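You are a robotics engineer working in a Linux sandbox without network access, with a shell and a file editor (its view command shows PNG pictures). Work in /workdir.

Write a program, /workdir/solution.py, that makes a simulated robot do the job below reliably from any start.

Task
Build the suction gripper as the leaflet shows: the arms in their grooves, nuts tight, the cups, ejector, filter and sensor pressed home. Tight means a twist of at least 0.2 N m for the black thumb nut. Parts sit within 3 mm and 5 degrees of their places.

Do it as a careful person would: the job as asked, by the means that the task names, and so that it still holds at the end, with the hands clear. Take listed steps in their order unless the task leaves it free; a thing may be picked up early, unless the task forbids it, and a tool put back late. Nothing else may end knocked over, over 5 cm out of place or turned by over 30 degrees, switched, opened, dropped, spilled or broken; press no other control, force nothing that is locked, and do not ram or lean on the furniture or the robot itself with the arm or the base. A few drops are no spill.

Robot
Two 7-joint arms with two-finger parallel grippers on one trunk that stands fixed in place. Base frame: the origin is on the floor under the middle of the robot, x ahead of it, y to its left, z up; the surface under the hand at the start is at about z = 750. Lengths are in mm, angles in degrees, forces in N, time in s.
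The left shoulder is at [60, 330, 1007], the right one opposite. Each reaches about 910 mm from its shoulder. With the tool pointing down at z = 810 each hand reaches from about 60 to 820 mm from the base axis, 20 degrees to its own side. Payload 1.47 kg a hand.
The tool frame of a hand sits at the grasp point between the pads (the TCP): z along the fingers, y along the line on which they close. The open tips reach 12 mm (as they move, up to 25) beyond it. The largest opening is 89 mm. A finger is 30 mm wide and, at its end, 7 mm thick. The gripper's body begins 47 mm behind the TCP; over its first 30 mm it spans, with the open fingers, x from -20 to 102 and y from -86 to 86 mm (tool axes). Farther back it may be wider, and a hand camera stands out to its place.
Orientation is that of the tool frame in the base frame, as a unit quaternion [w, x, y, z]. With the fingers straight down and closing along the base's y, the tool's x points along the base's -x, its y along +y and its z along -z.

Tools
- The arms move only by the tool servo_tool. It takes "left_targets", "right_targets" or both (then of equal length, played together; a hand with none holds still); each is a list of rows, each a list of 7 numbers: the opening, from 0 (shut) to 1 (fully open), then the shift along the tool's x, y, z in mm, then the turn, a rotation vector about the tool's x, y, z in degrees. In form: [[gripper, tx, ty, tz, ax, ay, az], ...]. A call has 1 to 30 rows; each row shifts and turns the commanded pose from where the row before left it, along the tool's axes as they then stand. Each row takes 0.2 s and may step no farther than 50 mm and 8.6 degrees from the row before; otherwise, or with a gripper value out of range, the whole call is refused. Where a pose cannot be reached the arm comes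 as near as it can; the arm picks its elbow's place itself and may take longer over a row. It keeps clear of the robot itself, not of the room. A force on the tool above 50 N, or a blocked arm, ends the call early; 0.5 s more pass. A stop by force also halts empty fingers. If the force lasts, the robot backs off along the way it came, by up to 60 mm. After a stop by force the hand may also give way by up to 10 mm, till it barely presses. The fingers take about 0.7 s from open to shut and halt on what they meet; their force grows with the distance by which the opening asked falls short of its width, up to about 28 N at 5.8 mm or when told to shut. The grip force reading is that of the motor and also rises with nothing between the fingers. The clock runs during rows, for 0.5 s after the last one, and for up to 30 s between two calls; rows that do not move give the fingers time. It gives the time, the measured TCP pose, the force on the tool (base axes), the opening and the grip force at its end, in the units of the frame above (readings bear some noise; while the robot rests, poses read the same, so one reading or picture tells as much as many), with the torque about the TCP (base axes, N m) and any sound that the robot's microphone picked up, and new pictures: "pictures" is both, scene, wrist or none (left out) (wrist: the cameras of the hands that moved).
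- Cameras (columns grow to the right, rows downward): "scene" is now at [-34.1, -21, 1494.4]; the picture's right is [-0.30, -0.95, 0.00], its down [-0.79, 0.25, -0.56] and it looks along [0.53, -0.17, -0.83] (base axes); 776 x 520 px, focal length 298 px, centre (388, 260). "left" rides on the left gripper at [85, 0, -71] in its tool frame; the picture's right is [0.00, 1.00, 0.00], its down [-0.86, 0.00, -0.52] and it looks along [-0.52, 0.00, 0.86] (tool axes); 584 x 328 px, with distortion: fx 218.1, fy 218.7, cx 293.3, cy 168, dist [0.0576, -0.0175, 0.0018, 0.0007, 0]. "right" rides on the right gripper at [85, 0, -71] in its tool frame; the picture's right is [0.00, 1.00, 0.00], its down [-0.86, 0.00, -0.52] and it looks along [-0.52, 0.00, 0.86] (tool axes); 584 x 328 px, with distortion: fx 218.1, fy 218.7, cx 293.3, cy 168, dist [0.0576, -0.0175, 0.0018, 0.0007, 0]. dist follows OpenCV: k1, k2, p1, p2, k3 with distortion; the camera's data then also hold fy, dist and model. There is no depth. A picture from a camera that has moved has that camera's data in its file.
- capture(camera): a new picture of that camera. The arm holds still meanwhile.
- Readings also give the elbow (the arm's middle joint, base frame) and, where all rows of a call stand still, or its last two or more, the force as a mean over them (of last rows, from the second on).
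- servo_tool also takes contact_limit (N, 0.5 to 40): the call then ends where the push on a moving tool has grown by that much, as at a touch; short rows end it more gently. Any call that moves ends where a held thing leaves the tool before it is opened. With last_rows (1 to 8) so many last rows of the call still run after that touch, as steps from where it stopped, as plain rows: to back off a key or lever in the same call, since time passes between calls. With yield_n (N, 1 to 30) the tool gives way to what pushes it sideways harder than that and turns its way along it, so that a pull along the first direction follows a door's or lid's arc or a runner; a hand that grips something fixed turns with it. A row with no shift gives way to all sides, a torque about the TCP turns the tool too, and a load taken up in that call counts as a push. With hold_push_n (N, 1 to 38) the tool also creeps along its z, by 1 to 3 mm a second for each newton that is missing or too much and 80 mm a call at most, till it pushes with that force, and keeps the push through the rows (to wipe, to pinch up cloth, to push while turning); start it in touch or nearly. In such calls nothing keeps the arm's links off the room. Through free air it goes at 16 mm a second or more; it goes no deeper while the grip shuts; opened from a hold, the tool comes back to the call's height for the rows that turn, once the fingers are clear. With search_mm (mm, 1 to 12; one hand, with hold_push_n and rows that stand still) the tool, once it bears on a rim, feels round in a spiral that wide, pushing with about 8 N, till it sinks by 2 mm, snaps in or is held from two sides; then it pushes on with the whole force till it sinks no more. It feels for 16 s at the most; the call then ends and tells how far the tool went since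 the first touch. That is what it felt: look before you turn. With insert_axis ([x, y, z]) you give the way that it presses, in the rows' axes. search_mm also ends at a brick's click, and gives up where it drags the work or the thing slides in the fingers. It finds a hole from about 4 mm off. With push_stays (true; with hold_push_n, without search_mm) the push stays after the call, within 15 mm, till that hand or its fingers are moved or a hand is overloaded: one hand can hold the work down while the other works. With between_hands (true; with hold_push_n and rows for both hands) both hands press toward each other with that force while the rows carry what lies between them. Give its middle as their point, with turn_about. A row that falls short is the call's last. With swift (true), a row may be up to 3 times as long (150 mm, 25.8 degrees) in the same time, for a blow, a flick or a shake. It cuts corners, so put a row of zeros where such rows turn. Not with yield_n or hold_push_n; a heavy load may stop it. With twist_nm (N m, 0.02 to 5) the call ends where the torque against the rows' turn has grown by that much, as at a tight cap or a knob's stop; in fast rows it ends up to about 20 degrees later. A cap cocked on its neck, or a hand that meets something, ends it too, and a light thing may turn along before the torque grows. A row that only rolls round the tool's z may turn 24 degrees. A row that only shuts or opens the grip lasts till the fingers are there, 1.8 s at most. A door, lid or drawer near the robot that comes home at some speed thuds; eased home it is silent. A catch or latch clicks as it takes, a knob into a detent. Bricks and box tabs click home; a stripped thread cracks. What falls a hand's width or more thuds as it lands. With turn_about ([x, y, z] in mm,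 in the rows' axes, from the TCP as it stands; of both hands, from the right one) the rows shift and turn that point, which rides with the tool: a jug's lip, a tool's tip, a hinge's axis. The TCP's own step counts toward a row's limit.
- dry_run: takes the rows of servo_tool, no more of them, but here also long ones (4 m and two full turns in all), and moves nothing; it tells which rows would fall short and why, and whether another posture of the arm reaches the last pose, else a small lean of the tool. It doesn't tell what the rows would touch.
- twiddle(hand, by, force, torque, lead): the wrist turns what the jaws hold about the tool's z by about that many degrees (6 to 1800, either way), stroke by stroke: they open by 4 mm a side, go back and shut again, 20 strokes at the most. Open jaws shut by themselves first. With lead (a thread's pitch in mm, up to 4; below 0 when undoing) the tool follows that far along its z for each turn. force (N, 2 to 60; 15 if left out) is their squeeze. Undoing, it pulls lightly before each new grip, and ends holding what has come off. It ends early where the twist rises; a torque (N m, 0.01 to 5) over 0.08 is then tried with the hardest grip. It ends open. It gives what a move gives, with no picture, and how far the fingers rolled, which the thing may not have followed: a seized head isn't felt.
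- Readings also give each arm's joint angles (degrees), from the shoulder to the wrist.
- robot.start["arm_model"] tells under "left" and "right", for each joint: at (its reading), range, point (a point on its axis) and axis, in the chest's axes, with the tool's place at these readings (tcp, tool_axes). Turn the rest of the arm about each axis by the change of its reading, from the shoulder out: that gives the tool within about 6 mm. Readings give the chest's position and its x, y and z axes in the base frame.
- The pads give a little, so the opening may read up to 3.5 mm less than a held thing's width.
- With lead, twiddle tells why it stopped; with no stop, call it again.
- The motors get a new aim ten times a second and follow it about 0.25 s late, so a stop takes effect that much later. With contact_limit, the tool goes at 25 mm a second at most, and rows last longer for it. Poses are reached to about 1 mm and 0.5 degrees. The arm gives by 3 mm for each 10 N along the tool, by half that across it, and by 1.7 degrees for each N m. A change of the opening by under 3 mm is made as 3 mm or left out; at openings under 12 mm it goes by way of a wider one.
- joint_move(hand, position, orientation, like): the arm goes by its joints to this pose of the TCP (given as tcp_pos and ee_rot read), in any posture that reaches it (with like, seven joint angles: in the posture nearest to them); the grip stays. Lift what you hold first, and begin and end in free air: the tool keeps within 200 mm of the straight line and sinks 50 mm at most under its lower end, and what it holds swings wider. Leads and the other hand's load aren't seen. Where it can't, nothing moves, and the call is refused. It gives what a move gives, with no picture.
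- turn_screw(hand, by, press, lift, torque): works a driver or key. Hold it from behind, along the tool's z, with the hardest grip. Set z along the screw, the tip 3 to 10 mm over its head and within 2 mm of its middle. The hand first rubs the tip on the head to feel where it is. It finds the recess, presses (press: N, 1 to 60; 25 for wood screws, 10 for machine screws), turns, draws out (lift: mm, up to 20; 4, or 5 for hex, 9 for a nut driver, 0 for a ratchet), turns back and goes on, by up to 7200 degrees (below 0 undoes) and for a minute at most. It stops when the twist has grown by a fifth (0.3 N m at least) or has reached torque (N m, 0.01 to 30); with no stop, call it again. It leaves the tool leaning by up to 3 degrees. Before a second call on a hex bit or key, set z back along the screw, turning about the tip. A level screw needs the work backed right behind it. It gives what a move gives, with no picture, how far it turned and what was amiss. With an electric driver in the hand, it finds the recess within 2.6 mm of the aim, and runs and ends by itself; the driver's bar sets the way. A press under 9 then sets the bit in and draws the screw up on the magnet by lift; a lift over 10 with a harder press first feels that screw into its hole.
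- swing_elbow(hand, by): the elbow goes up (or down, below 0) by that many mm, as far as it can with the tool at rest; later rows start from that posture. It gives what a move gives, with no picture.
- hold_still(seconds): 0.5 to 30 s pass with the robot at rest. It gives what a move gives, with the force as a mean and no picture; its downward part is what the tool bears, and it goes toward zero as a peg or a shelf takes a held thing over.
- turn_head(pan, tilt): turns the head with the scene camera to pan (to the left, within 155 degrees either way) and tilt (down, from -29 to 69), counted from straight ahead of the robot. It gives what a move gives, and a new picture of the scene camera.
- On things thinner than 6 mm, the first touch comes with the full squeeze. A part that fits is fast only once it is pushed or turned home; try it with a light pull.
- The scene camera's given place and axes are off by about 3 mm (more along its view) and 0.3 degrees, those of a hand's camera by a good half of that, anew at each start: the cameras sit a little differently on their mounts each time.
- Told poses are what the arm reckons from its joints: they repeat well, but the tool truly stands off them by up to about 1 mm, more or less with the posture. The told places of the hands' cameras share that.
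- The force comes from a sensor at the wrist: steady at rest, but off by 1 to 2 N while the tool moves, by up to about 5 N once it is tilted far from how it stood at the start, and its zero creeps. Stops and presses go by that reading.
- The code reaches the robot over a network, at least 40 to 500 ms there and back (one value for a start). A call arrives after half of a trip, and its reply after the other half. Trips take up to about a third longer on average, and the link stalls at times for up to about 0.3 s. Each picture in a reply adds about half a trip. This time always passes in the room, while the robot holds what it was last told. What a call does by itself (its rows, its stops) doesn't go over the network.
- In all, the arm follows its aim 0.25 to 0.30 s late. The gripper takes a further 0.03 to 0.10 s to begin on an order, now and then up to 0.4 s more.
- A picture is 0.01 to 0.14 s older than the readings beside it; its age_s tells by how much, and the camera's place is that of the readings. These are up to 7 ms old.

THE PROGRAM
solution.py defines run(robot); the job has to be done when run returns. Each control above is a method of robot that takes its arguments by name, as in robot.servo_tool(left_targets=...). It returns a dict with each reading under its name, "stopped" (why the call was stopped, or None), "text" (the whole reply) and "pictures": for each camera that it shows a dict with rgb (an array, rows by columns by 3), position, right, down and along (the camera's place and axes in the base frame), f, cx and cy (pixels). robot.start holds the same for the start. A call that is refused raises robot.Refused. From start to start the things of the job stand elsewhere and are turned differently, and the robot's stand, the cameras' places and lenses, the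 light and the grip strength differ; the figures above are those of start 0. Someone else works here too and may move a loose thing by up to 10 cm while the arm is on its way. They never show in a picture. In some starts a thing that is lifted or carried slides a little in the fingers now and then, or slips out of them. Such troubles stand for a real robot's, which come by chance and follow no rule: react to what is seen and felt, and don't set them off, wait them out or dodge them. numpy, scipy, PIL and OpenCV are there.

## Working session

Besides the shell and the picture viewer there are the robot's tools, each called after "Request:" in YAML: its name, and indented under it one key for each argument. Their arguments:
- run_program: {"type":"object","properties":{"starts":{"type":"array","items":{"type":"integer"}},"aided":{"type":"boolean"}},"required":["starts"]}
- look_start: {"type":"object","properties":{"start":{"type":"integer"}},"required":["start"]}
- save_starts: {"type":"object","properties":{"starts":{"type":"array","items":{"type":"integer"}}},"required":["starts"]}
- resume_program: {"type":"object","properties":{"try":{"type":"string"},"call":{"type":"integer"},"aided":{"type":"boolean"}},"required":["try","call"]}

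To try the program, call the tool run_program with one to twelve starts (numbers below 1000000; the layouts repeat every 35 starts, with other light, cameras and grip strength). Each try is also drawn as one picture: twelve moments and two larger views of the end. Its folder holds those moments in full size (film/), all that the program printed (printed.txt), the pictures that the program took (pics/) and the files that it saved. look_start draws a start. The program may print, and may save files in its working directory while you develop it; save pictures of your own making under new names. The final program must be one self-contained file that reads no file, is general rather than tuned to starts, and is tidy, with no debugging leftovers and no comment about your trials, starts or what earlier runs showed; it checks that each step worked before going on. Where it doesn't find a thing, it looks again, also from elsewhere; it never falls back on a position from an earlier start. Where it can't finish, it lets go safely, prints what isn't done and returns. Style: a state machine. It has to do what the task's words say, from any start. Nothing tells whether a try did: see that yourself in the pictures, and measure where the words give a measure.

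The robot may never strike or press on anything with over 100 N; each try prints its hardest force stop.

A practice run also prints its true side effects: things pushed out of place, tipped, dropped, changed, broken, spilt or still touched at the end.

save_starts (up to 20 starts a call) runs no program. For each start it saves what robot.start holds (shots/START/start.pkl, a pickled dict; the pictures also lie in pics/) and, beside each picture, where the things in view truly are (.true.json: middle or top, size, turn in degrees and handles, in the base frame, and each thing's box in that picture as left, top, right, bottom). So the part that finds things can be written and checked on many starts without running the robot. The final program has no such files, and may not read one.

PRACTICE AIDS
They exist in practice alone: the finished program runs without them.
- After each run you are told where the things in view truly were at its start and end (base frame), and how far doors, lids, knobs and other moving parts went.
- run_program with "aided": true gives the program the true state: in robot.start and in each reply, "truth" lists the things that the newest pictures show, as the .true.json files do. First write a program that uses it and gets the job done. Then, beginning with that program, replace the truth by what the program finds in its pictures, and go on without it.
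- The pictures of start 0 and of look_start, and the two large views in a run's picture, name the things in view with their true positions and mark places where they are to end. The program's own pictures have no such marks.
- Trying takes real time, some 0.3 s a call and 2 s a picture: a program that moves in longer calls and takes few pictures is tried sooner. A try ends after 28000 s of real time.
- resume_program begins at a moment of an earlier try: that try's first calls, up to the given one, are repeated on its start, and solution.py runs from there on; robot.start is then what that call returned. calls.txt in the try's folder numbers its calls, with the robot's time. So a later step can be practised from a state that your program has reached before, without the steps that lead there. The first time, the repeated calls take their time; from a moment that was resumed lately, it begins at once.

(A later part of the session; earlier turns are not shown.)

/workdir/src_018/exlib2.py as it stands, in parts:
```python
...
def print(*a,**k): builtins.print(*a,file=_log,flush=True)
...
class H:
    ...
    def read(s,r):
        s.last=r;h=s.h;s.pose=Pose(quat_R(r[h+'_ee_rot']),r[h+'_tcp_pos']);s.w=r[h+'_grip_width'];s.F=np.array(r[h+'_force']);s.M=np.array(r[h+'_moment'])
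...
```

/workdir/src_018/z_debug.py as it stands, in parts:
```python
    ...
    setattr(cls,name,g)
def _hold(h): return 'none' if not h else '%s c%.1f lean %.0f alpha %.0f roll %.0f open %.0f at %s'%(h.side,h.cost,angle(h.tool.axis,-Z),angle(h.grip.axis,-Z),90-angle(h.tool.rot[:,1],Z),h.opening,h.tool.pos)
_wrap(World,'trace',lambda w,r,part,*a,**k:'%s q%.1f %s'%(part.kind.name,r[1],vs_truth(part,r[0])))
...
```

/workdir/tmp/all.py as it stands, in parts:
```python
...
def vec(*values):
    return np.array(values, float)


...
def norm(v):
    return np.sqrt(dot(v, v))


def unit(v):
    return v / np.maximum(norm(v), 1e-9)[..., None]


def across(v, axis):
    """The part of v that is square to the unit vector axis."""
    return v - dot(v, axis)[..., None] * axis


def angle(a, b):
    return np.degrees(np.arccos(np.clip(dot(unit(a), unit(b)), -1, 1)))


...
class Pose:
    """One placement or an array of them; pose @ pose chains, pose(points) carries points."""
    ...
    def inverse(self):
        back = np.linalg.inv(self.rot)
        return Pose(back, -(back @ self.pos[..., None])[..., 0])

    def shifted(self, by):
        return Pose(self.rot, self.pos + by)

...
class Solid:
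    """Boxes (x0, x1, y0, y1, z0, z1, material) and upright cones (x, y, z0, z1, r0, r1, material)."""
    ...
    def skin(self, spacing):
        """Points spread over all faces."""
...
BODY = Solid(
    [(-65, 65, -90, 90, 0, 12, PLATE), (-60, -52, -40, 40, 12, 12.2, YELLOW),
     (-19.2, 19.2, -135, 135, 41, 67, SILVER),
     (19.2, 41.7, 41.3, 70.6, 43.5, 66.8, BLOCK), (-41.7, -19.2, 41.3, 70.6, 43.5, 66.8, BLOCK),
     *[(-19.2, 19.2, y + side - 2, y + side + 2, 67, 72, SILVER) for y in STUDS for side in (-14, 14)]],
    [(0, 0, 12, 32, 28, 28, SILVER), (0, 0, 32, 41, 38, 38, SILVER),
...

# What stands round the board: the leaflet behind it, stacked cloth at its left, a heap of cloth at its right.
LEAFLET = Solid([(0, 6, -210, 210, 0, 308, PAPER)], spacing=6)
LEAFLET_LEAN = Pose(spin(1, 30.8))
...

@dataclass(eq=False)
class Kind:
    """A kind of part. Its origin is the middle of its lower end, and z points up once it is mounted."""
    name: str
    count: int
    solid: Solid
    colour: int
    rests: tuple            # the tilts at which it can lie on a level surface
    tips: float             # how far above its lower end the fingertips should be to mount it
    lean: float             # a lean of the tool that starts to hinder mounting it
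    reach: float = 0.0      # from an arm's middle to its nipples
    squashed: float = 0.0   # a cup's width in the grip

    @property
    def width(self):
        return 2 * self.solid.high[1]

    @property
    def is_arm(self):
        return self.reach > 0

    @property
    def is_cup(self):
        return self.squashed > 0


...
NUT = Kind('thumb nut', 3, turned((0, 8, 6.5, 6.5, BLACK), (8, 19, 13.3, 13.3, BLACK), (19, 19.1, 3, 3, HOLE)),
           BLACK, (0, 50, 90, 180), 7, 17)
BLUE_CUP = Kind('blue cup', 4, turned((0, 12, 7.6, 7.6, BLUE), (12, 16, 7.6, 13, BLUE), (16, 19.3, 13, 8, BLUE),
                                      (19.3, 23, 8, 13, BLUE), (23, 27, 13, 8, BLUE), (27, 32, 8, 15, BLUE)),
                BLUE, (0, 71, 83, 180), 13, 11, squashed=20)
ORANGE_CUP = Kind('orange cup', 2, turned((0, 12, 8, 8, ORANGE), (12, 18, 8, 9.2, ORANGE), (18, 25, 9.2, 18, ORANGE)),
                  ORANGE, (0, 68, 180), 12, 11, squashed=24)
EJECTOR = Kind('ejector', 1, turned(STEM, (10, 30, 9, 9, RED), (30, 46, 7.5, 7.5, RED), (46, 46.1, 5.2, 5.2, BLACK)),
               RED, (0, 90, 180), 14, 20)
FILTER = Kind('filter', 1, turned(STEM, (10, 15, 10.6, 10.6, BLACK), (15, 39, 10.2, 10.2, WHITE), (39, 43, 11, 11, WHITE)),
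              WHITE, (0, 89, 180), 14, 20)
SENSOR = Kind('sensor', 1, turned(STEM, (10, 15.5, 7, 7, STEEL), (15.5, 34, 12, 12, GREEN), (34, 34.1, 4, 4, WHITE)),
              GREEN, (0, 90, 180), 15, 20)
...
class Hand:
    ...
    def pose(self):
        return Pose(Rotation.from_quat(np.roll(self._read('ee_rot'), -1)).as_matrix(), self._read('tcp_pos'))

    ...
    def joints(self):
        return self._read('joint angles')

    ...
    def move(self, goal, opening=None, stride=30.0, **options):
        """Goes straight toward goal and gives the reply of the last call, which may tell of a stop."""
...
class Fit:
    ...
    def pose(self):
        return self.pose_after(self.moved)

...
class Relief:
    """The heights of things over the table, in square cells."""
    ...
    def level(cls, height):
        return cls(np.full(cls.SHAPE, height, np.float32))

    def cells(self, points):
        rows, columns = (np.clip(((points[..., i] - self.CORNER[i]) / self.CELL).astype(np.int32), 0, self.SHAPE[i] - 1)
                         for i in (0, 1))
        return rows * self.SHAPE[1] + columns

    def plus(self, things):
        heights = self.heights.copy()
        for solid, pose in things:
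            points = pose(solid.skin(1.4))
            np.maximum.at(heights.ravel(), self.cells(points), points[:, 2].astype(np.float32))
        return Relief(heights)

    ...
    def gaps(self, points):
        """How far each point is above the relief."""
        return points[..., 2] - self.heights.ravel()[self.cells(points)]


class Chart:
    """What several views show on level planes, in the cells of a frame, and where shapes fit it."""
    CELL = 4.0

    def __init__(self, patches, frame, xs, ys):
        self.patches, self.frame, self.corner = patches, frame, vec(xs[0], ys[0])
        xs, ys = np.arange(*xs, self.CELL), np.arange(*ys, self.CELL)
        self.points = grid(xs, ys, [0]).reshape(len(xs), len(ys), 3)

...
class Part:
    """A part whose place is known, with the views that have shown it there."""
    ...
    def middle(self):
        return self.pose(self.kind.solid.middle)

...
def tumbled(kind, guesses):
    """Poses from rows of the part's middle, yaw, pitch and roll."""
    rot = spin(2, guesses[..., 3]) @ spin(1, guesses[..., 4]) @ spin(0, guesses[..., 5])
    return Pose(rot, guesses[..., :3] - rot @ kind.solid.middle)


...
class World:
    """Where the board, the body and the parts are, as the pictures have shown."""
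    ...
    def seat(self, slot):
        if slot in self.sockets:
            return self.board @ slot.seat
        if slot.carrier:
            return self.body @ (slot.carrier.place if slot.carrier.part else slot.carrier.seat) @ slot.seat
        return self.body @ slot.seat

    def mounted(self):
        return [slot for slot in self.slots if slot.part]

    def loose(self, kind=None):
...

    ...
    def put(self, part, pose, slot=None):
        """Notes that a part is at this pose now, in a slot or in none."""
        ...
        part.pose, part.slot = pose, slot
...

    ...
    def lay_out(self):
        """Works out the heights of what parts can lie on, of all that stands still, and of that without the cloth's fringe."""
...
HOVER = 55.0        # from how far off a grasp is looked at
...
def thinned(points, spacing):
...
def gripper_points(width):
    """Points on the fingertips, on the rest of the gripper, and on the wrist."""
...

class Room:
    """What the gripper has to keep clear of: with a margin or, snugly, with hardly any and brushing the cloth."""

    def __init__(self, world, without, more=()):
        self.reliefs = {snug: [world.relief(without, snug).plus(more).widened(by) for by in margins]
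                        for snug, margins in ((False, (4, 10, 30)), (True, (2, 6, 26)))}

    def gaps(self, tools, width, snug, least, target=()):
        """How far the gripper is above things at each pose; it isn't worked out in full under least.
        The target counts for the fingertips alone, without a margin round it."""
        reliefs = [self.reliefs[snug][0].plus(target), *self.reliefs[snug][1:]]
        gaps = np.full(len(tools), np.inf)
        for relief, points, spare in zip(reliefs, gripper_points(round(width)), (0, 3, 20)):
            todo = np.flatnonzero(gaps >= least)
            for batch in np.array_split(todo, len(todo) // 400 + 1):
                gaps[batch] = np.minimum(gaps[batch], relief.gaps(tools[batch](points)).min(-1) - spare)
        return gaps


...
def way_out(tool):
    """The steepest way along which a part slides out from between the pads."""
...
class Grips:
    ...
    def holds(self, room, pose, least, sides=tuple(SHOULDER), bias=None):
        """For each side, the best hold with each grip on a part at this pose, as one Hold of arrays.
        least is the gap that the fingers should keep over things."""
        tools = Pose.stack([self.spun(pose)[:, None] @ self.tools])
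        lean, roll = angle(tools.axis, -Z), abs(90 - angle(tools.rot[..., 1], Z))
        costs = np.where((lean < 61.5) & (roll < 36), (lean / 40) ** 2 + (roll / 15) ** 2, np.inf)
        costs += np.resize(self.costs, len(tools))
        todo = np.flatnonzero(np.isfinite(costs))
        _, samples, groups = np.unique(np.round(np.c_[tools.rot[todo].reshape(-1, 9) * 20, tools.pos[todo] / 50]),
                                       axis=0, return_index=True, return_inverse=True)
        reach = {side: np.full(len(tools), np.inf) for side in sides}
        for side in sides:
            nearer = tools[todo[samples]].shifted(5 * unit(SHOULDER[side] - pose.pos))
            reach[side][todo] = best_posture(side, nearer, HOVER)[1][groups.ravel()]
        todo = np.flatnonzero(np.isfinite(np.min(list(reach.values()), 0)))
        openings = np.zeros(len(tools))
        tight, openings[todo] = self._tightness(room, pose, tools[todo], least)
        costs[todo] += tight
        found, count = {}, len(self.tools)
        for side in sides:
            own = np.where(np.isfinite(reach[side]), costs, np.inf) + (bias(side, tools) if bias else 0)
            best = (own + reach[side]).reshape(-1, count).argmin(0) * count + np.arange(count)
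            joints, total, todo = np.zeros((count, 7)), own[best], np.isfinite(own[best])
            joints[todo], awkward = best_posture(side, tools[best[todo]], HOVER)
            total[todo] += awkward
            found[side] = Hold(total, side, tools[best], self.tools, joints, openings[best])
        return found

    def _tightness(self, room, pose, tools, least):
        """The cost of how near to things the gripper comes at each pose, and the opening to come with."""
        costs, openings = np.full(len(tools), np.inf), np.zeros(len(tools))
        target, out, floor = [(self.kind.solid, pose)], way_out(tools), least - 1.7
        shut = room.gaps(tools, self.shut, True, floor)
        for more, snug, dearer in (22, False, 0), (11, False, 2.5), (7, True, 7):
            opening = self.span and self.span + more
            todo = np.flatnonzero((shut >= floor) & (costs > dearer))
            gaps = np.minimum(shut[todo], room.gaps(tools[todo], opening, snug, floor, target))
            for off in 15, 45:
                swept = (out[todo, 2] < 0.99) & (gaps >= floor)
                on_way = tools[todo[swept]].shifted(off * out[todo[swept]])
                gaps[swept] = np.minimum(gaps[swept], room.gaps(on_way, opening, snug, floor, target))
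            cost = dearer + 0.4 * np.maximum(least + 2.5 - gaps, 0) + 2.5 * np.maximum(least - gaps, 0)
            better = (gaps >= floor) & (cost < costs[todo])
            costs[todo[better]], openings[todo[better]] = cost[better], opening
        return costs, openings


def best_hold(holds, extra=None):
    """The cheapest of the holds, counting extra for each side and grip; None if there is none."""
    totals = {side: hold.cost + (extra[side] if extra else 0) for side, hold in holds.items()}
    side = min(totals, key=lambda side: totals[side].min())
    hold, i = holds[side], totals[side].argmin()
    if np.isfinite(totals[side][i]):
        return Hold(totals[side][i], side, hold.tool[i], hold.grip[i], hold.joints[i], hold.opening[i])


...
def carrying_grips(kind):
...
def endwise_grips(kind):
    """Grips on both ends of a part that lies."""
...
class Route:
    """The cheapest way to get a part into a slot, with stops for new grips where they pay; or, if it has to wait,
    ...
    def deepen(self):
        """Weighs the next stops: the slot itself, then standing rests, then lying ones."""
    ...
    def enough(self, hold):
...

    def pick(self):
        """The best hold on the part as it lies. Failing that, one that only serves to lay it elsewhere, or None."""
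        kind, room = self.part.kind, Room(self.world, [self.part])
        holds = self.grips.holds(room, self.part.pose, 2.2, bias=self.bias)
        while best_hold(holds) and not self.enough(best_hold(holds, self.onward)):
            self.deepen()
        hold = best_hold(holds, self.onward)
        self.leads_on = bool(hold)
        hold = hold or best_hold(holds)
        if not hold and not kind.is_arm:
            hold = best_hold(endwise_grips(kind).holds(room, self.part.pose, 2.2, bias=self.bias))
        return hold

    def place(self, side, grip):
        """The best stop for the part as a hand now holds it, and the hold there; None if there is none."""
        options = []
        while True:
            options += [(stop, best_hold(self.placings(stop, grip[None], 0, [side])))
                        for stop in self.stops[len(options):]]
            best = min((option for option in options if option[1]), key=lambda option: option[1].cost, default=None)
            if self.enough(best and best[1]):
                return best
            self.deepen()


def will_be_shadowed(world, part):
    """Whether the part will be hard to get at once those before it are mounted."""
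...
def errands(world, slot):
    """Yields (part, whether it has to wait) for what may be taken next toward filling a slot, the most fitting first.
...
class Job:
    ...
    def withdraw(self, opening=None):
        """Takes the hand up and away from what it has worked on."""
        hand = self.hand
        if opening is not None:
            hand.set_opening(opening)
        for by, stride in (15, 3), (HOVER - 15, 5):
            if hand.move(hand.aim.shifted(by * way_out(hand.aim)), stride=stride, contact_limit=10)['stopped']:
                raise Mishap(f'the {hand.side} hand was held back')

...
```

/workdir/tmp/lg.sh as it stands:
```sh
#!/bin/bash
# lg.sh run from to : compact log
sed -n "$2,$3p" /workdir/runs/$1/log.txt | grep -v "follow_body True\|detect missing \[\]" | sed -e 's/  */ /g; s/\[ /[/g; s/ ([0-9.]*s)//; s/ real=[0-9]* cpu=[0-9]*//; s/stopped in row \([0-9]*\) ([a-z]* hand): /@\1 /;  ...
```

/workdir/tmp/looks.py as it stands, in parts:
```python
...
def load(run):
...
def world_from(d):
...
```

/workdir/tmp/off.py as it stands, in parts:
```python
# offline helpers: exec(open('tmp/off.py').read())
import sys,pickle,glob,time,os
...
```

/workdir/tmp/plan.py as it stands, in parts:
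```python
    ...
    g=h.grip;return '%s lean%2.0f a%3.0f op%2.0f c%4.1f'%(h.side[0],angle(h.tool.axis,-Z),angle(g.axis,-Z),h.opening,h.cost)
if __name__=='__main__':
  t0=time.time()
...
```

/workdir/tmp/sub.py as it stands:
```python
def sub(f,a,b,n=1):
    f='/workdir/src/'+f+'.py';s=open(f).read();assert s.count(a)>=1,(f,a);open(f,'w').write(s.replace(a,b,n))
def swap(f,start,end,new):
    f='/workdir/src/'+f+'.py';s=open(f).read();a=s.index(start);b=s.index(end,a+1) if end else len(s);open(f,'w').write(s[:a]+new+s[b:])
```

```bash
cd /workdir; cat > tmp/t31.py <<'E'
# map of where a dropped part can be picked near the built body: t31.py nmounted seed
exec(open('tmp/off.py').read())
def built(n,body=(640,-70)):
    W=World();W.board=W.body=Pose(pos=(*body,758));W.leaflet=W.board.shifted(vec(185,0,-8))@LEAFLET_LEAN;W.lay_out()
    for slot in W.slots[:n]:
        p=Part(slot.kind,W.seat(slot));W.parts.append(p);W.put(p,W.seat(slot),slot)
    return W
def drop(W,kind,xy,rng):
    floor=W.floor.plus([(Solid(BODY.boxes[:1],BODY.cones[:2]),W.body)])
    for _ in range(12):
        tilt=rng.choice([r for r in kind.rests]+[r for r in kind.rests if 0<r<180]*2)
        p=tumbled(kind,np.r_[xy,800,rng.uniform(0,360),tilt,0]);pts=p(kind.solid.skin(2))
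        h=floor.heights.ravel()[floor.cells(pts)]
        if np.ptp(h)>1 or h.max()>775: continue
        p=p.shifted(-floor.gaps(pts).min()*Z);q=W.body.inverse()(p(kind.solid.skin(2)))
        if ((abs(q[:,0])<19.2)&(abs(q[:,1])<135)&(q[:,2]>41)).any(): continue
        if Relief.level(0).plus([(LEAFLET,W.leaflet)]).gaps(p(kind.solid.skin(2))).min()<0: continue
        return p
if __name__=='__main__':
    n=int(sys.argv[1]);rng=np.random.default_rng(int(sys.argv[2]));W=built(n);cnt=collections.Counter();t0=time.time()
    roof=Relief.level(0).plus([s.part.thing for s in W.slots[:3]]+[(Solid(BODY.boxes[2:5]),W.body)])
    for x in range(200,-161,-20):
        row=''
        for y in range(200,-201,-20):
            kind=[NUT,BLUE_CUP,BLUE_CUP,ORANGE_CUP,EJECTOR,FILTER,SENSOR][rng.integers(7)]
            p=drop(W,kind,W.body.pos[:2]+(x,y)+rng.uniform(-10,10,2),rng)
            if p is None: row+='  ';continue
            part=Part(kind,p);W.parts.append(part);room=Room(W,[part])
            h=best_hold(carrying_grips(kind).holds(room,p,2.2));c='.'
            if not h: h=best_hold(endwise_grips(kind).holds(room,p,2.2));c='e'
            if not h: c='X'
            elif getattr(h,'ducks',False): c='d'
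            elif roof.gaps(p(kind.solid.skin(2))+55*way_out(h.tool)).min()<0: c='o'
            W.parts.remove(part);row+=c+' ';cnt[c]+=1
        print('%4d'%x,row,flush=True)
    print(cnt,time.time()-t0)
E
(python tmp/t31.py 6 0 > tmp/a.txt & python tmp/t31.py 12 1 > tmp/b.txt; wait); cat tmp/a.txt tmp/b.txt
```

```text
 200                                           
 180           .         .   .   .     .     . 
 160 . . . X X X X X . . . . . . . . . . . . . 
 140   . X   X     X         X       . . e   . 
 120         X       . . .   .     X     .   . 
 100 . . . . X X X X X X X X . X X . X . . . . 
  80 .   e . X X X . X     . .   X X o . . . . 
  60 .   . X X     X   X             X X . . . 
  40 . . . X X X   X X         X X X X . e . . 
  20 . . . X X X   X           X X   X X . . . 
   0 . . . X X     X             X   X X e . . 
 -20     o o X   X X           X     X o e . . 
 -40       o X   X X X         X   X X . X . . 
 -60 . . . o X                       X . . . . 
 -80 . . . . X X   . . . . e .     o X o . X . 
-100 . . . . o . o . . . . . . . . X o . . . . 
-120 . . . . e . . . . . . . . . . . . . . . . 
-140 . . . . . . . . . . . . . . . . . . . . . 
-160 . . . . . . . . . . . . . . . . . . . . . 
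Counter({'.': 175, 'X': 77, 'o': 11, 'e': 7}) 100.14219188690186
 200                                           
 180   X     X . X X X .   X     X .           
 160 . . . . X X X X . . . e X . X X . . . . . 
 140 . X . X       X X X   X   X X X X   .     
 120   .               X X   X X     . . . .   
 100 . . . X X X X X X X X X X X X X X . . . . 
  80 .   . X X X X X X X X X   X X X X o . . . 
  60     . . X                       X . . . . 
  40 . . . X X     X X       X X     X X . . . 
  20 . . . X X   X X         X X     X X . . . 
   0 . . o X X   X             X   X X X . . . 
 -20   . o . X     X           X     X X . . . 
 -40     . o X     X X         X     X X . . . 
 -60 . . . . X     X               X X . . . . 
 -80 . . . . X X X     . .   X . X X X . . . . 
-100 . . . X X X . X . . . e . . . o X o . . . 
-120 . . . . . . . . . . . . . . . . . . . . . 
-140 . . . . . . . . . . . . . . . . . . . . . 
-160 . . . . . . . . . . . . . . . . . . . . . 
Counter({'.': 163, 'X': 107, 'o': 6, 'e': 2}) 101.4098253250122
```

```bash
cd /workdir; sed -n 140,263p src/a_geom.py; grep -n "way_out" src/*.py tmp/plan.py tmp/mock.py
```

```text
    def __init__(self, boxes=(), cones=(), spacing=2.0):
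        self.boxes = np.array(boxes, float).reshape(-1, 7)
        self.cones = np.array(cones, float).reshape(-1, 7)
        self.material = np.r_[self.boxes[:, 6], self.cones[:, 6]].astype(np.uint8)
        x, y, z0, z1, r0, r1 = self.cones[:, :6].T
        r = np.maximum(r0, r1)
        self.bounds = np.r_[self.boxes[:, :6], np.c_[x - r, x + r, y - r, y + r, z0, z1]].reshape(-1, 3, 2)
        self.corners = np.stack([self.bounds[:, (0, 1, 2), pick]
                                 for pick in itertools.product((0, 1), repeat=3)], 1)
        self.low, self.high = self.bounds[..., 0].min(0), self.bounds[..., 1].max(0)
        self.middle = (self.low + self.high) / 2
        self.spacing = spacing

    def hull(self, margin=0.0):
        """Corners of the box round the whole solid."""
        return grid(*zip(self.low - margin, self.high + margin))

    def _steps(self, length, spacing=None):
        count = max(1, int(length / (spacing or self.spacing) + 0.37))
        return (np.arange(count) + 0.5) / count

    def _sharp_edges(self):
        points, tangents = [], []
        for bounds in self.bounds[:len(self.boxes)]:
            for a, j, k in itertools.product(range(3), (0, 1), (0, 1)):
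                length = bounds[a, 1] - bounds[a, 0]
                if length >= 1:
                    line = np.tile(np.roll([0, bounds[a - 2, j], bounds[a - 1, k]], a), (len(self._steps(length)), 1))
                    line[:, a] = bounds[a, 0] + length * self._steps(length)
                    points.append(line)
                    tangents.append(np.tile(np.eye(3)[a], (len(line), 1)))
        for x, y, z0, z1, r0, r1, _ in self.cones:
            for z, r in ((z1, r1), (z0, r0))[:1 if z1 - z0 < 0.5 else 2]:
                out = heading(360 * self._steps(max(2 * np.pi * r, 12 * self.spacing)))
                points.append(vec(x, y, z) + r * out)
                tangents.append(np.cross(Z, out))
        flanks = [(*c[:6], s) for c in self.cones if c[3] - c[2] > 1 for s in self._steps(c[3] - c[2])]
        return np.vstack(points), np.vstack(tangents), np.array(flanks).reshape(-1, 7)

    def edges(self, eye):
        """Points and tangents of all edges, and of the cones' outlines as seen from eye."""
        points, tangents, flanks = self._sharp_edges
        x, y, z0, z1, r0, r1, share = flanks.T
        slope = (r1 - r0) / (z1 - z0)
        to_eye = np.c_[eye[0] - x, eye[1] - y]
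        cosine = (r0 + slope * (eye[2] - z0)) / np.maximum(norm(to_eye), 1e-6)
        half = np.degrees(np.arccos(np.clip(cosine, -1, 1)))
        points, tangents = [points], [tangents]
        for side in (-1, 1):
            out = heading(bearing(to_eye) + side * half)
            line = np.c_[x, y, z0 + share * (z1 - z0)] + out * (r0 + share * (r1 - r0))[:, None]
            points.append(line[abs(cosine) < 1])
            tangents.append(unit(Z + out * slope[:, None])[abs(cosine) < 1])
        return np.vstack(points), np.vstack(tangents)

    @functools.lru_cache(maxsize=200)
    def skin(self, spacing):
        """Points spread over all faces."""
        points = []
        for bounds in self.bounds[:len(self.boxes)]:
            lines = [np.linspace(low, high, int(np.ceil((high - low) / spacing)) + 1) for low, high in bounds]
            points += [grid(*[bounds[b] if b == a else lines[b] for b in range(3)]) for a in range(3)]
        for x, y, z0, z1, r0, r1, _ in self.cones:
            count = int(np.ceil(np.hypot(z1 - z0, r1 - r0) / spacing)) + 1
            rings = list(zip(np.linspace(z0, z1, count), np.linspace(r0, r1, count)))
            rings += [(z, r) for z, rim in ((z0, r0), (z1, r1)) for r in np.arange(0, rim, spacing)]
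            for z, r in rings:
                count = 4 * int(np.ceil(np.pi * r / 2 / spacing)) or 1
                points.append(vec(x, y, z) + r * heading(np.arange(count) * 360 / count))
        return np.vstack(points).astype(np.float32)

    def cast(self, pose, eye, rays, pieces=None):
        """How far along each ray from eye the solid at each pose is met (inf if never), and on which face.
        Each piece has three face numbers."""
        back = pose.inverse()
        start = np.moveaxis(back(eye).astype(np.float32)[..., None], -2, 0)
        step = np.moveaxis(back.rot.astype(np.float32) @ rays.T.astype(np.float32), -2, 0) + np.float32(1e-9)
        depth = np.full(step.shape[1:], np.inf, np.float32)
        faces = np.zeros(depth.shape, np.uint8)
        with np.errstate(all='ignore'):
            for i in range(len(self.material)) if pieces is None else pieces:
                if i < len(self.boxes):
                    reach, met, face = self._meet_box(self.bounds[i].tolist(), start, step)
                else:
                    reach, met, face = self._meet_cone(self.cones[i - len(self.boxes)].tolist(), start, step)
                met &= (reach > 0) & (reach < depth)
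                np.copyto(depth, reach, where=met)
                np.copyto(faces, face + np.uint8(3 * i), where=met)
        return depth, faces

    @staticmethod
    def _meet_box(bounds, start, step):
        ends = [((low - s) / d, (high - s) / d) for (low, high), s, d in zip(bounds, start, step)]
        entries = [np.minimum(*pair) for pair in ends]
        near = functools.reduce(np.maximum, entries)
        far = functools.reduce(np.minimum, [np.maximum(*pair) for pair in ends])
        return near, near <= far, (near > entries[0]) * np.uint8(1) + (near == entries[2])

    @staticmethod
    def _meet_cone(cone, start, step):
        x, y, z0, z1, r0, r1, _ = cone
        (ox, oy, oz), (dx, dy, dz) = (start[0] - x, start[1] - y, start[2]), step
        slope = (r1 - r0) / (z1 - z0)
        radius = r0 + slope * (oz - z0)
        flat, toward, off = dx * dx + dy * dy, ox * dx + oy * dy, ox * ox + oy * oy
        a, b = flat - slope * slope * dz * dz, toward - slope * radius * dz
        flank = (-b - np.sqrt(b * b - a * (off - radius * radius))) / a
        on_flank = abs(oz - (z0 + z1) / 2 + flank * dz) <= (z1 - z0) / 2
        above = (oz > (z0 + z1) / 2).astype(np.float32)
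        cap = (z0 + above * (z1 - z0) - oz) / dz
        on_cap = (cap * (cap * flat + 2 * toward) <= (r0 + above * (r1 - r0)) ** 2 - off) & ((oz > z1) | (oz < z0))
        return np.where(on_cap, cap, flank), on_cap | on_flank, on_cap


def lathe(profile, x=0.0, y=0.0):
    """Cones of a turned shape from rows (z0, z1, r0, r1, material)."""
    return [(x, y, *row) for row in profile]


def mirrored(boxes):
    """The boxes together with their mirror images across y = 0."""
    return list(boxes) + [(x0, x1, -y1, -y0, *rest) for x0, x1, y0, y1, *rest in boxes]

src/f_plan.py:53:        return self.tool.shifted(HOVER * way_out(self.tool))
src/f_plan.py:56:def way_out(tool):
src/f_plan.py:112:        target, out, floor = [(self.kind.solid, pose)], way_out(tools), least - 1.7
src/g_job.py:152:        hand, out = self.hand, way_out(hold.tool)
src/g_job.py:172:            if hand.move(hand.aim.shifted(by * way_out(hand.aim)), stride=stride, contact_limit=10)['stopped']:
```

```bash
cd /workdir; cp -r src src_018b; python - <<'E'
exec(open('/workdir/tmp/sub.py').read())
swap('f_plan','class Room:','@dataclass\nclass Grips:','''def way_out(tool, ducks=False):
    """The way along which a part slides out from between the pads: the steepest, or a flat one as the tool leans."""
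    way = Z + 1.8 * unit(across(-tool.axis, Z)) if ducks else Z
    return unit(across(way, tool.rot[..., 1]))


class Room:
    """What the gripper has to keep clear of: with a margin or, snugly, with hardly any and brushing the cloth."""
    MARGINS = {False: (4, 10, 30), True: (2, 6, 26)}
    ducks = False

    def __init__(self, world, without, more=()):
        self.reliefs = self.with_margins(lambda snug: world.relief(without, snug).plus(more))
        self.overhangs = Relief.level(0).plus([*world.overhangs(), *more]).widened(2)

    def with_margins(self, relief_for):
        return {snug: list(map(relief_for(snug).widened, margins)) for snug, margins in self.MARGINS.items()}

    def gaps(self, tools, width, snug, least, target=()):
        """How far the gripper is from things at each pose; it isn't worked out in full under least.
        The target counts for the fingertips alone, without a margin round it."""
        reliefs = [self.reliefs[snug][0].plus(target), *self.reliefs[snug][1:]]
        gaps = np.full(len(tools), np.inf)
        for relief, points, spare in zip(reliefs, gripper_points(round(width)), (0, 3, 20)):
            todo = np.flatnonzero(gaps >= least)
            for batch in np.array_split(todo, len(todo) // 400 + 1):
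                gaps[batch] = np.minimum(gaps[batch], relief.gaps(tools[batch](points)).min(-1) - spare)
        return gaps

    def way_points(self):
        """How far along the way out the gripper is checked, and against which room."""
        return (15, self), (45, self)

    def lets_out(self, part, ways):
        """For each way out, whether the part can be taken along it."""
        points = part.pose(part.kind.solid.skin(5))
        return np.full(len(ways), self.overhangs.gaps(points + HOVER * Z).min() > 0)


class LowRoom(Room):
    """The room for a hand that ducks under the beam and the arms."""
    ducks = True

    def __init__(self, world, without):
        self.above = Room(world, without)
        self.reliefs = self.with_margins(lambda snug: world.vault(without, snug))

    def way_points(self):
        return (15, self), (35, self), (HOVER, self.above)

    def lets_out(self, part, ways):
        points = thinned(part.pose(part.kind.solid.skin(5)), 6)
        return np.min([room.reliefs[True][0].gaps(points + off * ways[:, None]).min(-1)
                       for off, room in self.way_points()], 0) > 0


@dataclass
class Hold:
    """A way for a hand to hold a part at some pose."""
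    cost: float
    side: str
    tool: Pose
    grip: Pose              # the tool in the part's frame
    joints: np.ndarray
    opening: float
    ducks: bool

    @property
    def hover(self):
        return self.tool.shifted(HOVER * way_out(self.tool, self.ducks))


''')
sub('f_plan',"joints, openings[best])","joints, openings[best], room.ducks)")
sub('f_plan',"hold.joints[i], hold.opening[i])","hold.joints[i], hold.opening[i], hold.ducks)")
swap('f_plan',"        target, out, floor = [(self","            cost = dearer + 0.4","""        target, out, floor = [(self.kind.solid, pose)], way_out(tools, room.ducks), least - 1.7
        shut = room.gaps(tools, self.shut, True, floor)
        shut[~room.lets_out(Part(self.kind, pose), out)] = -np.inf
        for more, snug, dearer in (22, False, 0), (11, False, 2.5), (7, True, 7):
            opening = self.span and self.span + more
            todo = np.flatnonzero((shut >= floor) & (costs > dearer))
            gaps = np.minimum(shut[todo], room.gaps(tools[todo], opening, snug, floor, target))
            for off, there in room.way_points():
                swept = (room.ducks | (out[todo, 2] < 0.99)) & (gaps >= floor)
                on_way = tools[todo[swept]].shifted(off * out[todo[swept]])
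                gaps[swept] = np.minimum(gaps[swept], there.gaps(on_way, opening, snug, floor, target))
""")
sub('e_world','''class Chart:''','''@dataclass
class Vault:
    """A relief with room under overhangs. Their undersides are kept as the heights of their mirror image."""
    ground: Relief
    tops: Relief
    undersides: Relief
    MIRROR = Pose(np.diag([1, 1, -1]))

    @classmethod
    def over(cls, ground, overhangs):
        mirror_image = [(solid, cls.MIRROR @ pose) for solid, pose in overhangs]
        return cls(ground, Relief.level(0).plus(overhangs), Relief.level(-9999).plus(mirror_image))

    def plus(self, things):
        return Vault(self.ground.plus(things), self.tops, self.undersides)

    def widened(self, by):
        return Vault(self.ground.widened(by), self.tops.widened(by), self.undersides.widened(by))

    def gaps(self, points):
        under = self.undersides.gaps(points * (1, 1, -1)) - 2
        return np.minimum(self.ground.gaps(points), np.maximum(self.tops.gaps(points), under))


class Chart:''')
sub('e_world','''    @staticmethod
    def bareness''','''    def overhangs(self):
        """The things that parts can lie under."""
        return [(BEAM, self.body)] + [slot.part.thing for slot in self.mounted()]

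    def vault(self, without, firm):
        ground = self.relief([*without, BODY, *(slot.part for slot in self.mounted())], firm)
        return Vault.over(ground.plus([(FOOT, self.body)]), self.overhangs())

    @staticmethod
    def bareness''')
sub('b_models','''
# What stands round''','''FOOT, BEAM = Solid(BODY.boxes[:2], BODY.cones[:1]), Solid(BODY.boxes[2:], BODY.cones[1:])

# What stands round''')
s=open('/workdir/tmp/t31.py').read()
s=s.replace("""            if not h: c='X'
""","""            if not h: room=LowRoom(W,[part]);h=best_hold(carrying_grips(kind).holds(room,p,2.2));c='d'
            if not h: h=best_hold(endwise_grips(kind).holds(room,p,2.2));c='E'
            if not h: c='X'
""").replace("            elif getattr(h,'ducks',False): c='d'\n","").replace("elif roof.gaps","elif not h.ducks and roof.gaps")
open('/workdir/tmp/t31.py','w').write(s)
E
(python tmp/t31.py 6 0 > tmp/a.txt 2>&1 & python tmp/t31.py 12 1 > tmp/b.txt 2>&1; wait); cat tmp/a.txt tmp/b.txt
```

```text
 200                                           
 180           .         .   .   .     .     . 
 160 . . . X d X X X . . . . . . . . . . . . . 
 140   . X   X     X         X       . . e   . 
 120         d       . . .   .     d     .   . 
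 100 . . . . X d X X X X X X . X X . d . . . . 
  80 .   e d d E X . X     . .   X d d . . . . 
  60 .   . d d     X   X             E X . . . 
  40 . . . d X X   X X         X X X X . e . . 
  20 . . . E X X   X           X X   X X . . . 
   0 . . . X X     X             X   X E e . . 
 -20     d d X   X X           X     X d e . . 
 -40       d X   X X X         X   d d . X . . 
 -60 . . . d X                       d . . . . 
 -80 . . . . d d   . . . . e .     d d d . d . 
-100 . . . . d . d . . . . . . . . d d . . . . 
-120 . . . . e . . . . . . . . . . . . . . . . 
-140 . . . . . . . . . . . . . . . . . . . . . 
-160 . . . . . . . . . . . . . . . . . . . . . 
Counter({'.': 174, 'X': 55, 'd': 30, 'e': 7, 'E': 4}) 120.77109098434448
 200                                           
 180   X     X . X X X .   X     X .           
 160 . . . . X X X X . . . e X . X X . . . . . 
 140 . X . X       X X X   X   X X X X   .     
 120   .               X X   X X     . . . .   
 100 . . . X X X X X X X X X X X X X X . . . . 
  80 .   . E d X X X X X X X   X X X E d . . . 
  60     . . d                       d d . . . 
  40 . . . X X     X X       X X     X d . . . 
  20 . . . X X   X X         X X     X X . . . 
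   0 . . d d X   X             X   X X d . . . 
 -20   . d d d     X           X     X E d . . 
 -40     . d X     X X         X     X d . . . 
 -60 . . . d X     X               d d . . . . 
 -80 . . . . d d d     . .   E . X d d d . . . 
-100 . . . d d d . d . . . e . . . d d d . . . 
-120 . . . . . . . . . . . . . . . . . . . . . 
-140 . . . . . . . . . . . . . . . . . . . . . 
-160 . . . . . . . . . . . . . . . . . . . . . 
Counter({'.': 158, 'X': 83, 'd': 31, 'E': 4, 'e': 2}) 128.95206594467163
```

```bash
cd /workdir; python - <<'E'
exec(open('/workdir/tmp/sub.py').read())
sub('f_plan','''    def way_points(self):
        """How far along the way out the gripper is checked, and against which room."""
        return (15, self), (45, self)

    def lets_out(self, part, ways):
        """For each way out, whether the part can be taken along it."""
        points = part.pose(part.kind.solid.skin(5))
        return np.full(len(ways), self.overhangs.gaps(points + HOVER * Z).min() > 0)
''','''    def way_points(self, snug):
        """How far along the way out the gripper is checked, against which room, and whether snugly."""
        return (15, self, snug), (45, self, snug)

    def lets_out(self, points, ways):
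        """For each way out, whether a part with these points can be taken along it."""
        return np.full(len(ways), self.overhangs.gaps(points + HOVER * Z).min() > 0)
''')
swap('f_plan','''    def way_points(self):
        return (15, self), (35''','@dataclass\nclass Hold','''    def way_points(self, snug):
        return (15, self, snug), (35, self, snug), (HOVER, self.above, False)

    def lets_out(self, points, ways):
        return np.min([room.reliefs[snug][0].gaps(thinned(points, 6) + off * ways[:, None]).min(-1)
                       for off, room, snug in self.way_points(True)], 0) > 0


''')
sub('f_plan',"room.lets_out(Part(self.kind, pose), out)","room.lets_out(pose(self.kind.solid.skin(5)), out)")
sub('f_plan',"for off, there in room.way_points():","for off, there, snug_there in room.way_points(snug):")
sub('f_plan',"there.gaps(on_way, opening, snug, floor, target)","there.gaps(on_way, opening, snug_there, floor, target)")
swap('f_plan','    def pick(self):','    def place(self, side, grip):','''    def pick(self):
        """The best hold on the part as it lies, from above if that can be done; None if there is none."""
        return self.pick_in(Room(self.world, [self.part])) or self.pick_in(LowRoom(self.world, [self.part]))

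    def pick_in(self, room):
        """The best hold that this room allows. Failing that, one that only serves to lay the part elsewhere."""
        kind = self.part.kind
        holds = self.grips.holds(room, self.part.pose, 2.2, bias=self.bias)
        while best_hold(holds) and not self.enough(best_hold(holds, self.onward)):
            self.deepen()
        hold = best_hold(holds, self.onward)
        self.leads_on = bool(hold)
        hold = hold or best_hold(holds)
        if not hold and not kind.is_arm:
            hold = best_hold(endwise_grips(kind).holds(room, self.part.pose, 2.2, bias=self.bias))
        return hold

''')
sub('g_job',"hand, out = self.hand, way_out(hold.tool)","hand, out = self.hand, way_out(hold.tool, hold.ducks)")
sub('g_job',"""        for by, stride in (15, 3), (HOVER - 15, 5):
            if hand.move(hand.aim.shifted(by * way_out(hand.aim)), stride=stride, contact_limit=10)['stopped']:""","""        out = way_out(hand.aim, self.hold and self.hold.ducks)
        for by, stride in (15, 3), (HOVER - 15, 5):
            if hand.move(hand.aim.shifted(by * out), stride=stride, contact_limit=10)['stopped']:""")
sub('z_debug',"'%s c%.1f lean","'DUCKS '*h.ducks+'%s c%.1f lean")
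E
cat tmp/build.py; cat > tmp/t30.py <<'E'
exec(open('tmp/off.py').read());exec(open('tmp/looks.py').read())
for run,n,at in (('018_start24',23,(739,-20)),('018_start24',123,(739,-20)),('018_start24',308,(739,-20)),('018_start24',380,(739,-20)),('018_start44',347,(542,-252)),('018_start44',23,(542,-252))):
    try: w=world_from(pickle.load(open('runs/%s/state_%d.pkl'%(run,n),'rb')))
    except FileNotFoundError: print(run,n,'no');continue
    part=min(w.loose(),key=lambda p:norm(p.middle[:2]-at));t=time.time()
    R=Route(w,part,False,None);h=R.pick()
    print(run,n,part.kind.name,part.middle,will_be_shadowed(w,part),h and (h.ducks,h.side,round(h.cost,1),round(angle(h.tool.axis,-Z)),h.opening,way_out(h.tool,h.ducks)),R.leads_on,round(time.time()-t,1))
    slot=next(s for s in w.slots if not s.done);print('   ',[(p.kind.name,p.middle.round().tolist(),wt) for p,wt in errands(w,slot)][:4])
E
python tmp/t30.py; ls runs/018_start24/state_* runs/018_start44/state_* | xargs -n1 basename | tr '\n' ' '
```

```text
import sys,os,pickle
import numpy as np
def source(pieces):
    s=''.join(open(f'/workdir/src/{f}.py').read() for f in pieces)
    return s.replace('#COLOURS\n',open('/workdir/src/colours.txt').read())
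ALL=[f[:-3] for f in sorted(os.listdir('/workdir/src')) if f[1]=='_' and f.endswith('.py') and f[0]<'z']
if __name__=='__main__':
    open('/workdir/solution.py','w').write(source(ALL+sys.argv[1:]).rstrip()+'\n')
018_start24 23 blue cup [738.83 -20.04 773.28] True (False, 'right', np.float64(3.4), 15, np.float64(52.0), array([0., 0., 1.])) True 1.3
    [('blue cup', [739.0, -20.0, 773.0], True), ('ejector', [739.0, -269.0, 767.0], True), ('long arm', [655.0, 76.0, 788.0], True), ('blue cup', [802.0, -346.0, 766.0], True)]
018_start24 123 blue cup [738.83 -20.04 773.28] True (True, 'left', np.float64(31.6), 60, np.float64(37.0), array([-0.09,  0.87,  0.49])) True 2.0
    [('blue cup', [739.0, -20.0, 773.0], True), ('short arm', [740.0, 130.0, 783.0], False)]
018_start24 308 blue cup [738.83 -20.04 773.28] True (True, 'left', np.float64(26.5), 60, np.float64(52.0), array([-0.09,  0.87,  0.49])) True 2.1
    [('blue cup', [739.0, -20.0, 773.0], False), ('blue cup', [802.0, -346.0, 766.0], False), ('blue cup', [596.0, -484.0, 774.0], False), ('blue cup', [789.0, -489.0, 766.0], False)]
018_start24 380 blue cup [738.83 -20.04 773.28] False (True, 'left', np.float64(25.2), 60, np.float64(52.0), array([-0.09,  0.87,  0.49])) True 2.1
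    [('blue cup', [739.0, -20.0, 773.0], False), ('blue cup', [789.0, -489.0, 766.0], False)]
018_start44 347 blue cup [ 542.14 -252.    774.06] False (True, 'right', np.float64(4.9), 15, np.float64(52.0), array([-0.76, -0.43,  0.49])) True 1.6
    [('blue cup', [542.0, -252.0, 774.0], False), ('blue cup', [400.0, -300.0, 766.0], False), ('blue cup', [662.0, -399.0, 774.0], False), ('blue cup', [641.0, -480.0, 774.0], False)]
018_start44 23 blue cup [ 542.14 -252.    774.06] True (False, 'left', np.float64(3.4), 15, np.float64(52.0), array([0., 0., 1.])) True 1.4
    [('blue cup', [756.0, -66.0, 774.0], True), ('blue cup', [542.0, -252.0, 774.0], True), ('long arm', [751.0, 72.0, 781.0], True), ('ejector', [805.0, -107.0, 760.0], True)]
state_123.pkl state_153.pkl state_183.pkl state_201.pkl state_23.pkl state_236.pkl state_255.pkl state_289.pkl state_308.pkl state_344.pkl state_380.pkl state_417.pkl state_438.pkl state_458.pkl state_482.pkl state_504.pkl state_51.pkl state_526.pkl state_547.pkl state_568.pkl state_588.pkl state_609.pkl state_71.pkl state_90.pkl state_106.pkl state_126.pkl state_134.pkl state_162.pkl state_191.pkl state_225.pkl state_23.pkl state_243.pkl state_277.pkl state_296.pkl state_328.pkl state_347.pkl state_372.pkl state_383.pkl state_41.pkl state_419.pkl state_454.pkl state_488.pkl state_521.pkl state_539.pkl state_558.pkl state_58.pkl state_592.pkl state_628.pkl state_652.pkl state_672.pkl state_693.pkl state_728.pkl state_767.pkl state_787.pkl state_79.pkl state_828.pkl 
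```

```bash
cd /workdir; echo "dict(sim_limit=3300,real_limit=6600,until=3,resume='/workdir/runs/018_start24/state_123.pkl')" > tmp/opt.txt; python tmp/build.py z_debug; python -c "import ast;ast.parse(open('solution.py').read())"; (MINC=45 nohup python tmp/plan.py 'list(range(34,-1,-1))' 1 > tmp/plan_a.txt 2>&1 &); sed -n 120,126p runs/018_start24/calls.txt | cut -c1-150
```

```text
120 227.3 s joint_move
121 228.2 s joint_move
122 229.4 s servo_tool
123 229.5 s capture
124 232.8 s joint_move
125 235.1 s joint_move
126 238.3 s joint_move
```

Request:
resume_program:
  try: "018_start24"
  call: 123
  aided: true

```text
start 24: the program ran to its end; ended at 314 s after 51 calls; force stops 0; side effects: none; picture: runs/019_start24/film.png
truly, at the start (base frame, mm): long silver arm middle [686.0, 233.0, 780.0], turned -100.0 degrees; short black arm middle [740.0, 130.0, 784.0], turned -101.0 degrees; long silver arm middle [655.0, 76.0, 788.0], turned -90.0 degrees; black thumb nut middle [458.0, 178.0, 767.0], turned -121.0 degrees; blue bellows cup middle [739.0, -20.0, 774.0], turned 158.0 degrees; blue bellows cup middle [803.0, -346.0, 766.0], turned -8.0 degrees; black thumb nut middle [333.0, -1.0, 759.0], turned 98.0 degrees; orange flat cup middle [653.0, -471.0, 770.0], turned -107.0 degrees; orange flat cup middle [584.0, -359.0, 770.0], turned 92.0 degrees; black thumb nut middle [464.0, -137.0, 767.0], turned -87.0 degrees; blue bellows cup middle [790.0, -490.0, 766.0], turned -41.0 degrees; blue bellows cup middle [596.0, -485.0, 774.0], turned -96.0 degrees; red ejector middle [739.0, -270.0, 767.0], turned 4.0 degrees; white filter middle [381.0, -364.0, 761.0], turned 41.0 degrees; green vacuum sensor middle [469.0, -442.0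, 770.0], turned 73.0 degrees; gripper body middle [640.0, -120.0, 805.0], turned -90.0 degrees
truly, at the end (base frame, mm): long silver arm middle [640.0, -232.0, 847.0], turned -90.0 degrees; short black arm middle [639.0, -120.0, 847.0], turned -90.0 degrees; long silver arm middle [640.0, -8.0, 847.0], turned -90.0 degrees; black thumb nut middle [458.0, 178.0, 767.0], turned -121.0 degrees; blue bellows cup middle [318.0, -160.0, 766.0], turned 125.0 degrees; blue bellows cup middle [803.0, -346.0, 766.0], turned -8.0 degrees; black thumb nut middle [333.0, -1.0, 759.0], turned 98.0 degrees; orange flat cup middle [653.0, -471.0, 770.0], turned -107.0 degrees; orange flat cup middle [584.0, -359.0, 770.0], turned 92.0 degrees; black thumb nut middle [464.0, -137.0, 767.0], turned -88.0 degrees; blue bellows cup middle [790.0, -490.0, 766.0], turned -41.0 degrees; blue bellows cup middle [596.0, -485.0, 774.0], turned -96.0 degrees; red ejector middle [400.0, -250.0, 759.0], turned 180.0 degrees; white filter middle [381.0, -364.0, 761.0], turned 41.0 degrees; green vacuum sensor middle [467.0, -441.0, 770.0], turned 163.0 degrees; white antistatic t-shirt middle [598.0, -621.0, 793.0], its own corners (two of the hem, then the upper outer ends) [[473.0, -627.0, 759.0], [618.0, -604.0, 752.0], [501.0, -726.0, 753.0], [516.0, -558.0, 751.0]], the middle of its top edge [725.0, -649.0, 763.0], 13% lying open
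Not done: left nut, right nut, middle nut, far cup of the left arm, near cup of the left arm, far cup of the right arm, near cup of the right arm, far cup of the middle arm, near cup of the middle arm, ejector, filter, sensor.
```

```bash
cd /workdir; tmp/lg.sh 019_start24 1 50 200; cat tmp/plan_a.txt | cut -c1-330 | grep -B1 "none\|NO \|RESCUE"; tail -1 tmp/plan_a.txt | cut -c1-50
```

```text
CHOOSE t=230 call=0
 pick blue cup [738.8 -20. 773.3] -> far cup of the left arm stages 3: DUCKS left c39.6 lean 60 alpha 60 roll 0 open 37 at [737.1 -2.7 792.1]
APPROACH t=230 call=0
 #1 joint r T7.4 p [603.2 -206.9 940. ] F [-0.6 0.2 0.1] w 88.8 
 #2 joint r T2.4 p [299.6 -560.1 1080.5] F [-0.4 -0.2 0.3] w 88.8 
 #3 joint l T3.2 p [731.8 45. 819.8] F [0.4 0.5 -0.2] w 42.4 
 #4 l n1 d[0. 0. 0.] T1.0 p [731.7 45.2 819.4] F [0.3 0.7 -0.7] w 37.5 
 #5 look 0
 refresh blue cup True est [739.4 -19. 773.8] tilt 0.8 yaw -11.6 | true err [0.4 1. -0.2] tilt 0 yaw 158.0
 pick blue cup [739.4 -19. 773.8] -> far cup of the left arm stages 3: DUCKS left c29.1 lean 60 alpha 60 roll 1 open 52 at [738.7 -1.7 792.7]
GRASP t=244 call=5
 #6 l n1 d[3.9 1.2 0.6] T1.8 p [735.8 46.1 819.5] F [0. 0.7 -0.3] w 52.4 
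 #7 l n9 d[2. -39.3 -21.9] T2.4 p [738.2 6.7 798.3] F [0. 1. -0.7] w 52.4 
 #8 l n7 d[0.5 -8.7 -4.9] T2.1 p [739. -1.3 793. ] F [0.6 0.5 -0.7] w 52.4 
 #9 l n1 d[0. 0. 0.] T1.2 p [738.9 -1.2 792.9] F [0. 1. 0.4] w 20.5 
 #10 l n5 d[-0.7 13.1 7.3] T1.6 p [737.9 12.2 799.6] F [-0.1 0.8 -0.7] w 20.5 
 #11 l n8 d[-1.8 34.9 19.4] T2.2 p [736. 46.6 819. ] F [0.4 0.8 -0.6] w 20.5 
CARRY t=255 call=11
 #12 look 1
 trace blue cup q3.0 est [737.1 28.3 801.1] tilt 0.7 yaw -26.4 | true err [0.1 0.3 1.1] tilt 2 yaw 158.0
 place None tilt 0 left c23.4 lean 60 alpha 60 roll 0 open 52 at [328.9 -144.3 784.3]
 #13 joint l T2.8 p [680.6 69.5 948.6] F [0.3 0.9 -0.7] w 20.5 
 #14 joint l T2.3 p [329.7 -143.7 881.9] F [0. 0.6 -0.5] w 20.5 
 #15 joint l T0.9 p [330.4 -144. 811.7] F [0.3 0.9 -0.7] w 20.5 
SET_DOWN t=261 call=15
 #16 look 2
 trace blue cup q3.1 est [321.4 -160.1 793.8] tilt 0.1 yaw -104.6 | true err [1.4 -0.1 0.8] tilt 1 yaw 125.0
 #17 l n5 d[-1.4 0.2 -22.3] T2.6 p [328.3 -144.3 789.2] F [0.1 0.6 -0.6] w 20.5 
 line_up off 1.45
 #18 l n5 d[-0. -0. -6.5] T1.9 p [328. -144.2 784.6] F [0.2 0.3 0. ] w 20.5 @5 TOUCH
 #19 l n1 d[0. 0. 0.] T1.2 p [328. -144.2 784.6] F [0.3 0.6 -0.4] w 51.6 
 #20 l n6 d[0. -0. 15.] T1.8 p [327.9 -144.2 799.8] F [0.3 0.6 -0.3] w 51.6 
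 #21 l n8 d[0.1 -0. 40. ] T2.2 p [328.1 -144.1 839.7] F [0.2 0.8 -0.6] w 52.1 
CHOOSE t=270 call=21
 pick short arm [740.3 130.3 783.4] -> middle arm stages 1: left c11.1 lean 9 alpha 15 roll 3 open 42 at [735.7 132. 798.1]
APPROACH t=270 call=21
 #22 joint l T2.7 p [297.9 -91.4 1040.4] F [0.3 0.4 -0.4] w 51.6 
 #23 joint l T3.1 p [736.5 136. 853. ] F [0.4 0.8 -0.6] w 51.6 
 #24 l n1 d[0. 0. 0.] T1.0 p [736.5 135.8 853.2] F [0.5 0.8 -0.4] w 41.6 
 #25 look 3
 refresh short arm True est [740. 130. 783.5] tilt 6.5 yaw 168.3 | true err [0. 0. -0.5] tilt 6 yaw -101.0
 pick short arm [740. 130. 783.5] -> middle arm stages 1: left c8.6 lean 8 alpha 15 roll 0 open 42 at [735.3 131. 798.3]
GRASP t=277 call=25
 #26 l n1 d[-0.9 -4.1 0.3] T1.6 p [735.8 132.8 854.1] F [0.6 1.3 -0.6] w 42.1 
 #27 l n10 d[-0. -0.1 -45. ] T2.6 p [735.2 131.5 807.8] F [0.7 1.2 -0.2] w 42.1 
 #28 l n7 d[-0. -0. -10.] T2.0 p [735.2 131.3 797.8] F [0.6 0.8 -0.4] w 42.1 
 #29 l n1 d[0. 0. 0.] T1.2 p [735.1 131.1 797.9] F [0.6 0.6 -0.4] w 20.0 
 #30 l n6 d[0. 0. 15.] T1.7 p [735. 131.4 813. ] F [0.7 0.8 -1.6] w 20.0 
 #31 l n8 d[0. 0.1 40. ] T2.2 p [735.3 131.3 853.2] F [0.1 0.8 -1.5] w 20.0 
CARRY t=289 call=31
   left arm                     |ASIDE ejector [ 546 -147  767] t90 r lean 0 a 90 op25 c35.7 -> rest90  6 | [645  72 768] t90 l lean15 a 90 op42 c46.3 -> rest90 15 | [663 269 788] t0 l lean 0 a  0 op42 c 2.7 -> slot  0 15s
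   far cup of the left arm      |RESCUE [ 816. -105.  771.] r lean27 a150 op52 c 5.8 | [400   0 771] t156 r lean36 a120 op52 c32.6 -> rest95 25 | [400   0 763] t83 l lean53 a 30 op52 c16.2 -> slot 30 12s
layout 32 [ 640. -120.]
   left arm                     |RESCUE [ 726. -169.  767.] r lean 0 a 90 op68 c 2.9 | [729  48 780] t0 r lean30 a 30 op42 c20.0 -> rest0 30 | [671 238 788] t0 l lean 0 a  0 op42 c 2.8 -> slot  0 6s
--
   left arm                     |ASIDE blue cup [762 -96 774] t0 l lean30 a 30 op52 c16.4 -> rest0 30 | [633 319 789] t25 l lean26 a  0 op31 c 8.6 -> slot  0 4s
   ejector                      |(none [ 855. -252.  759.]) |NO PICK |F l6 0s
   left arm                     |ASIDE blue cup [7
```

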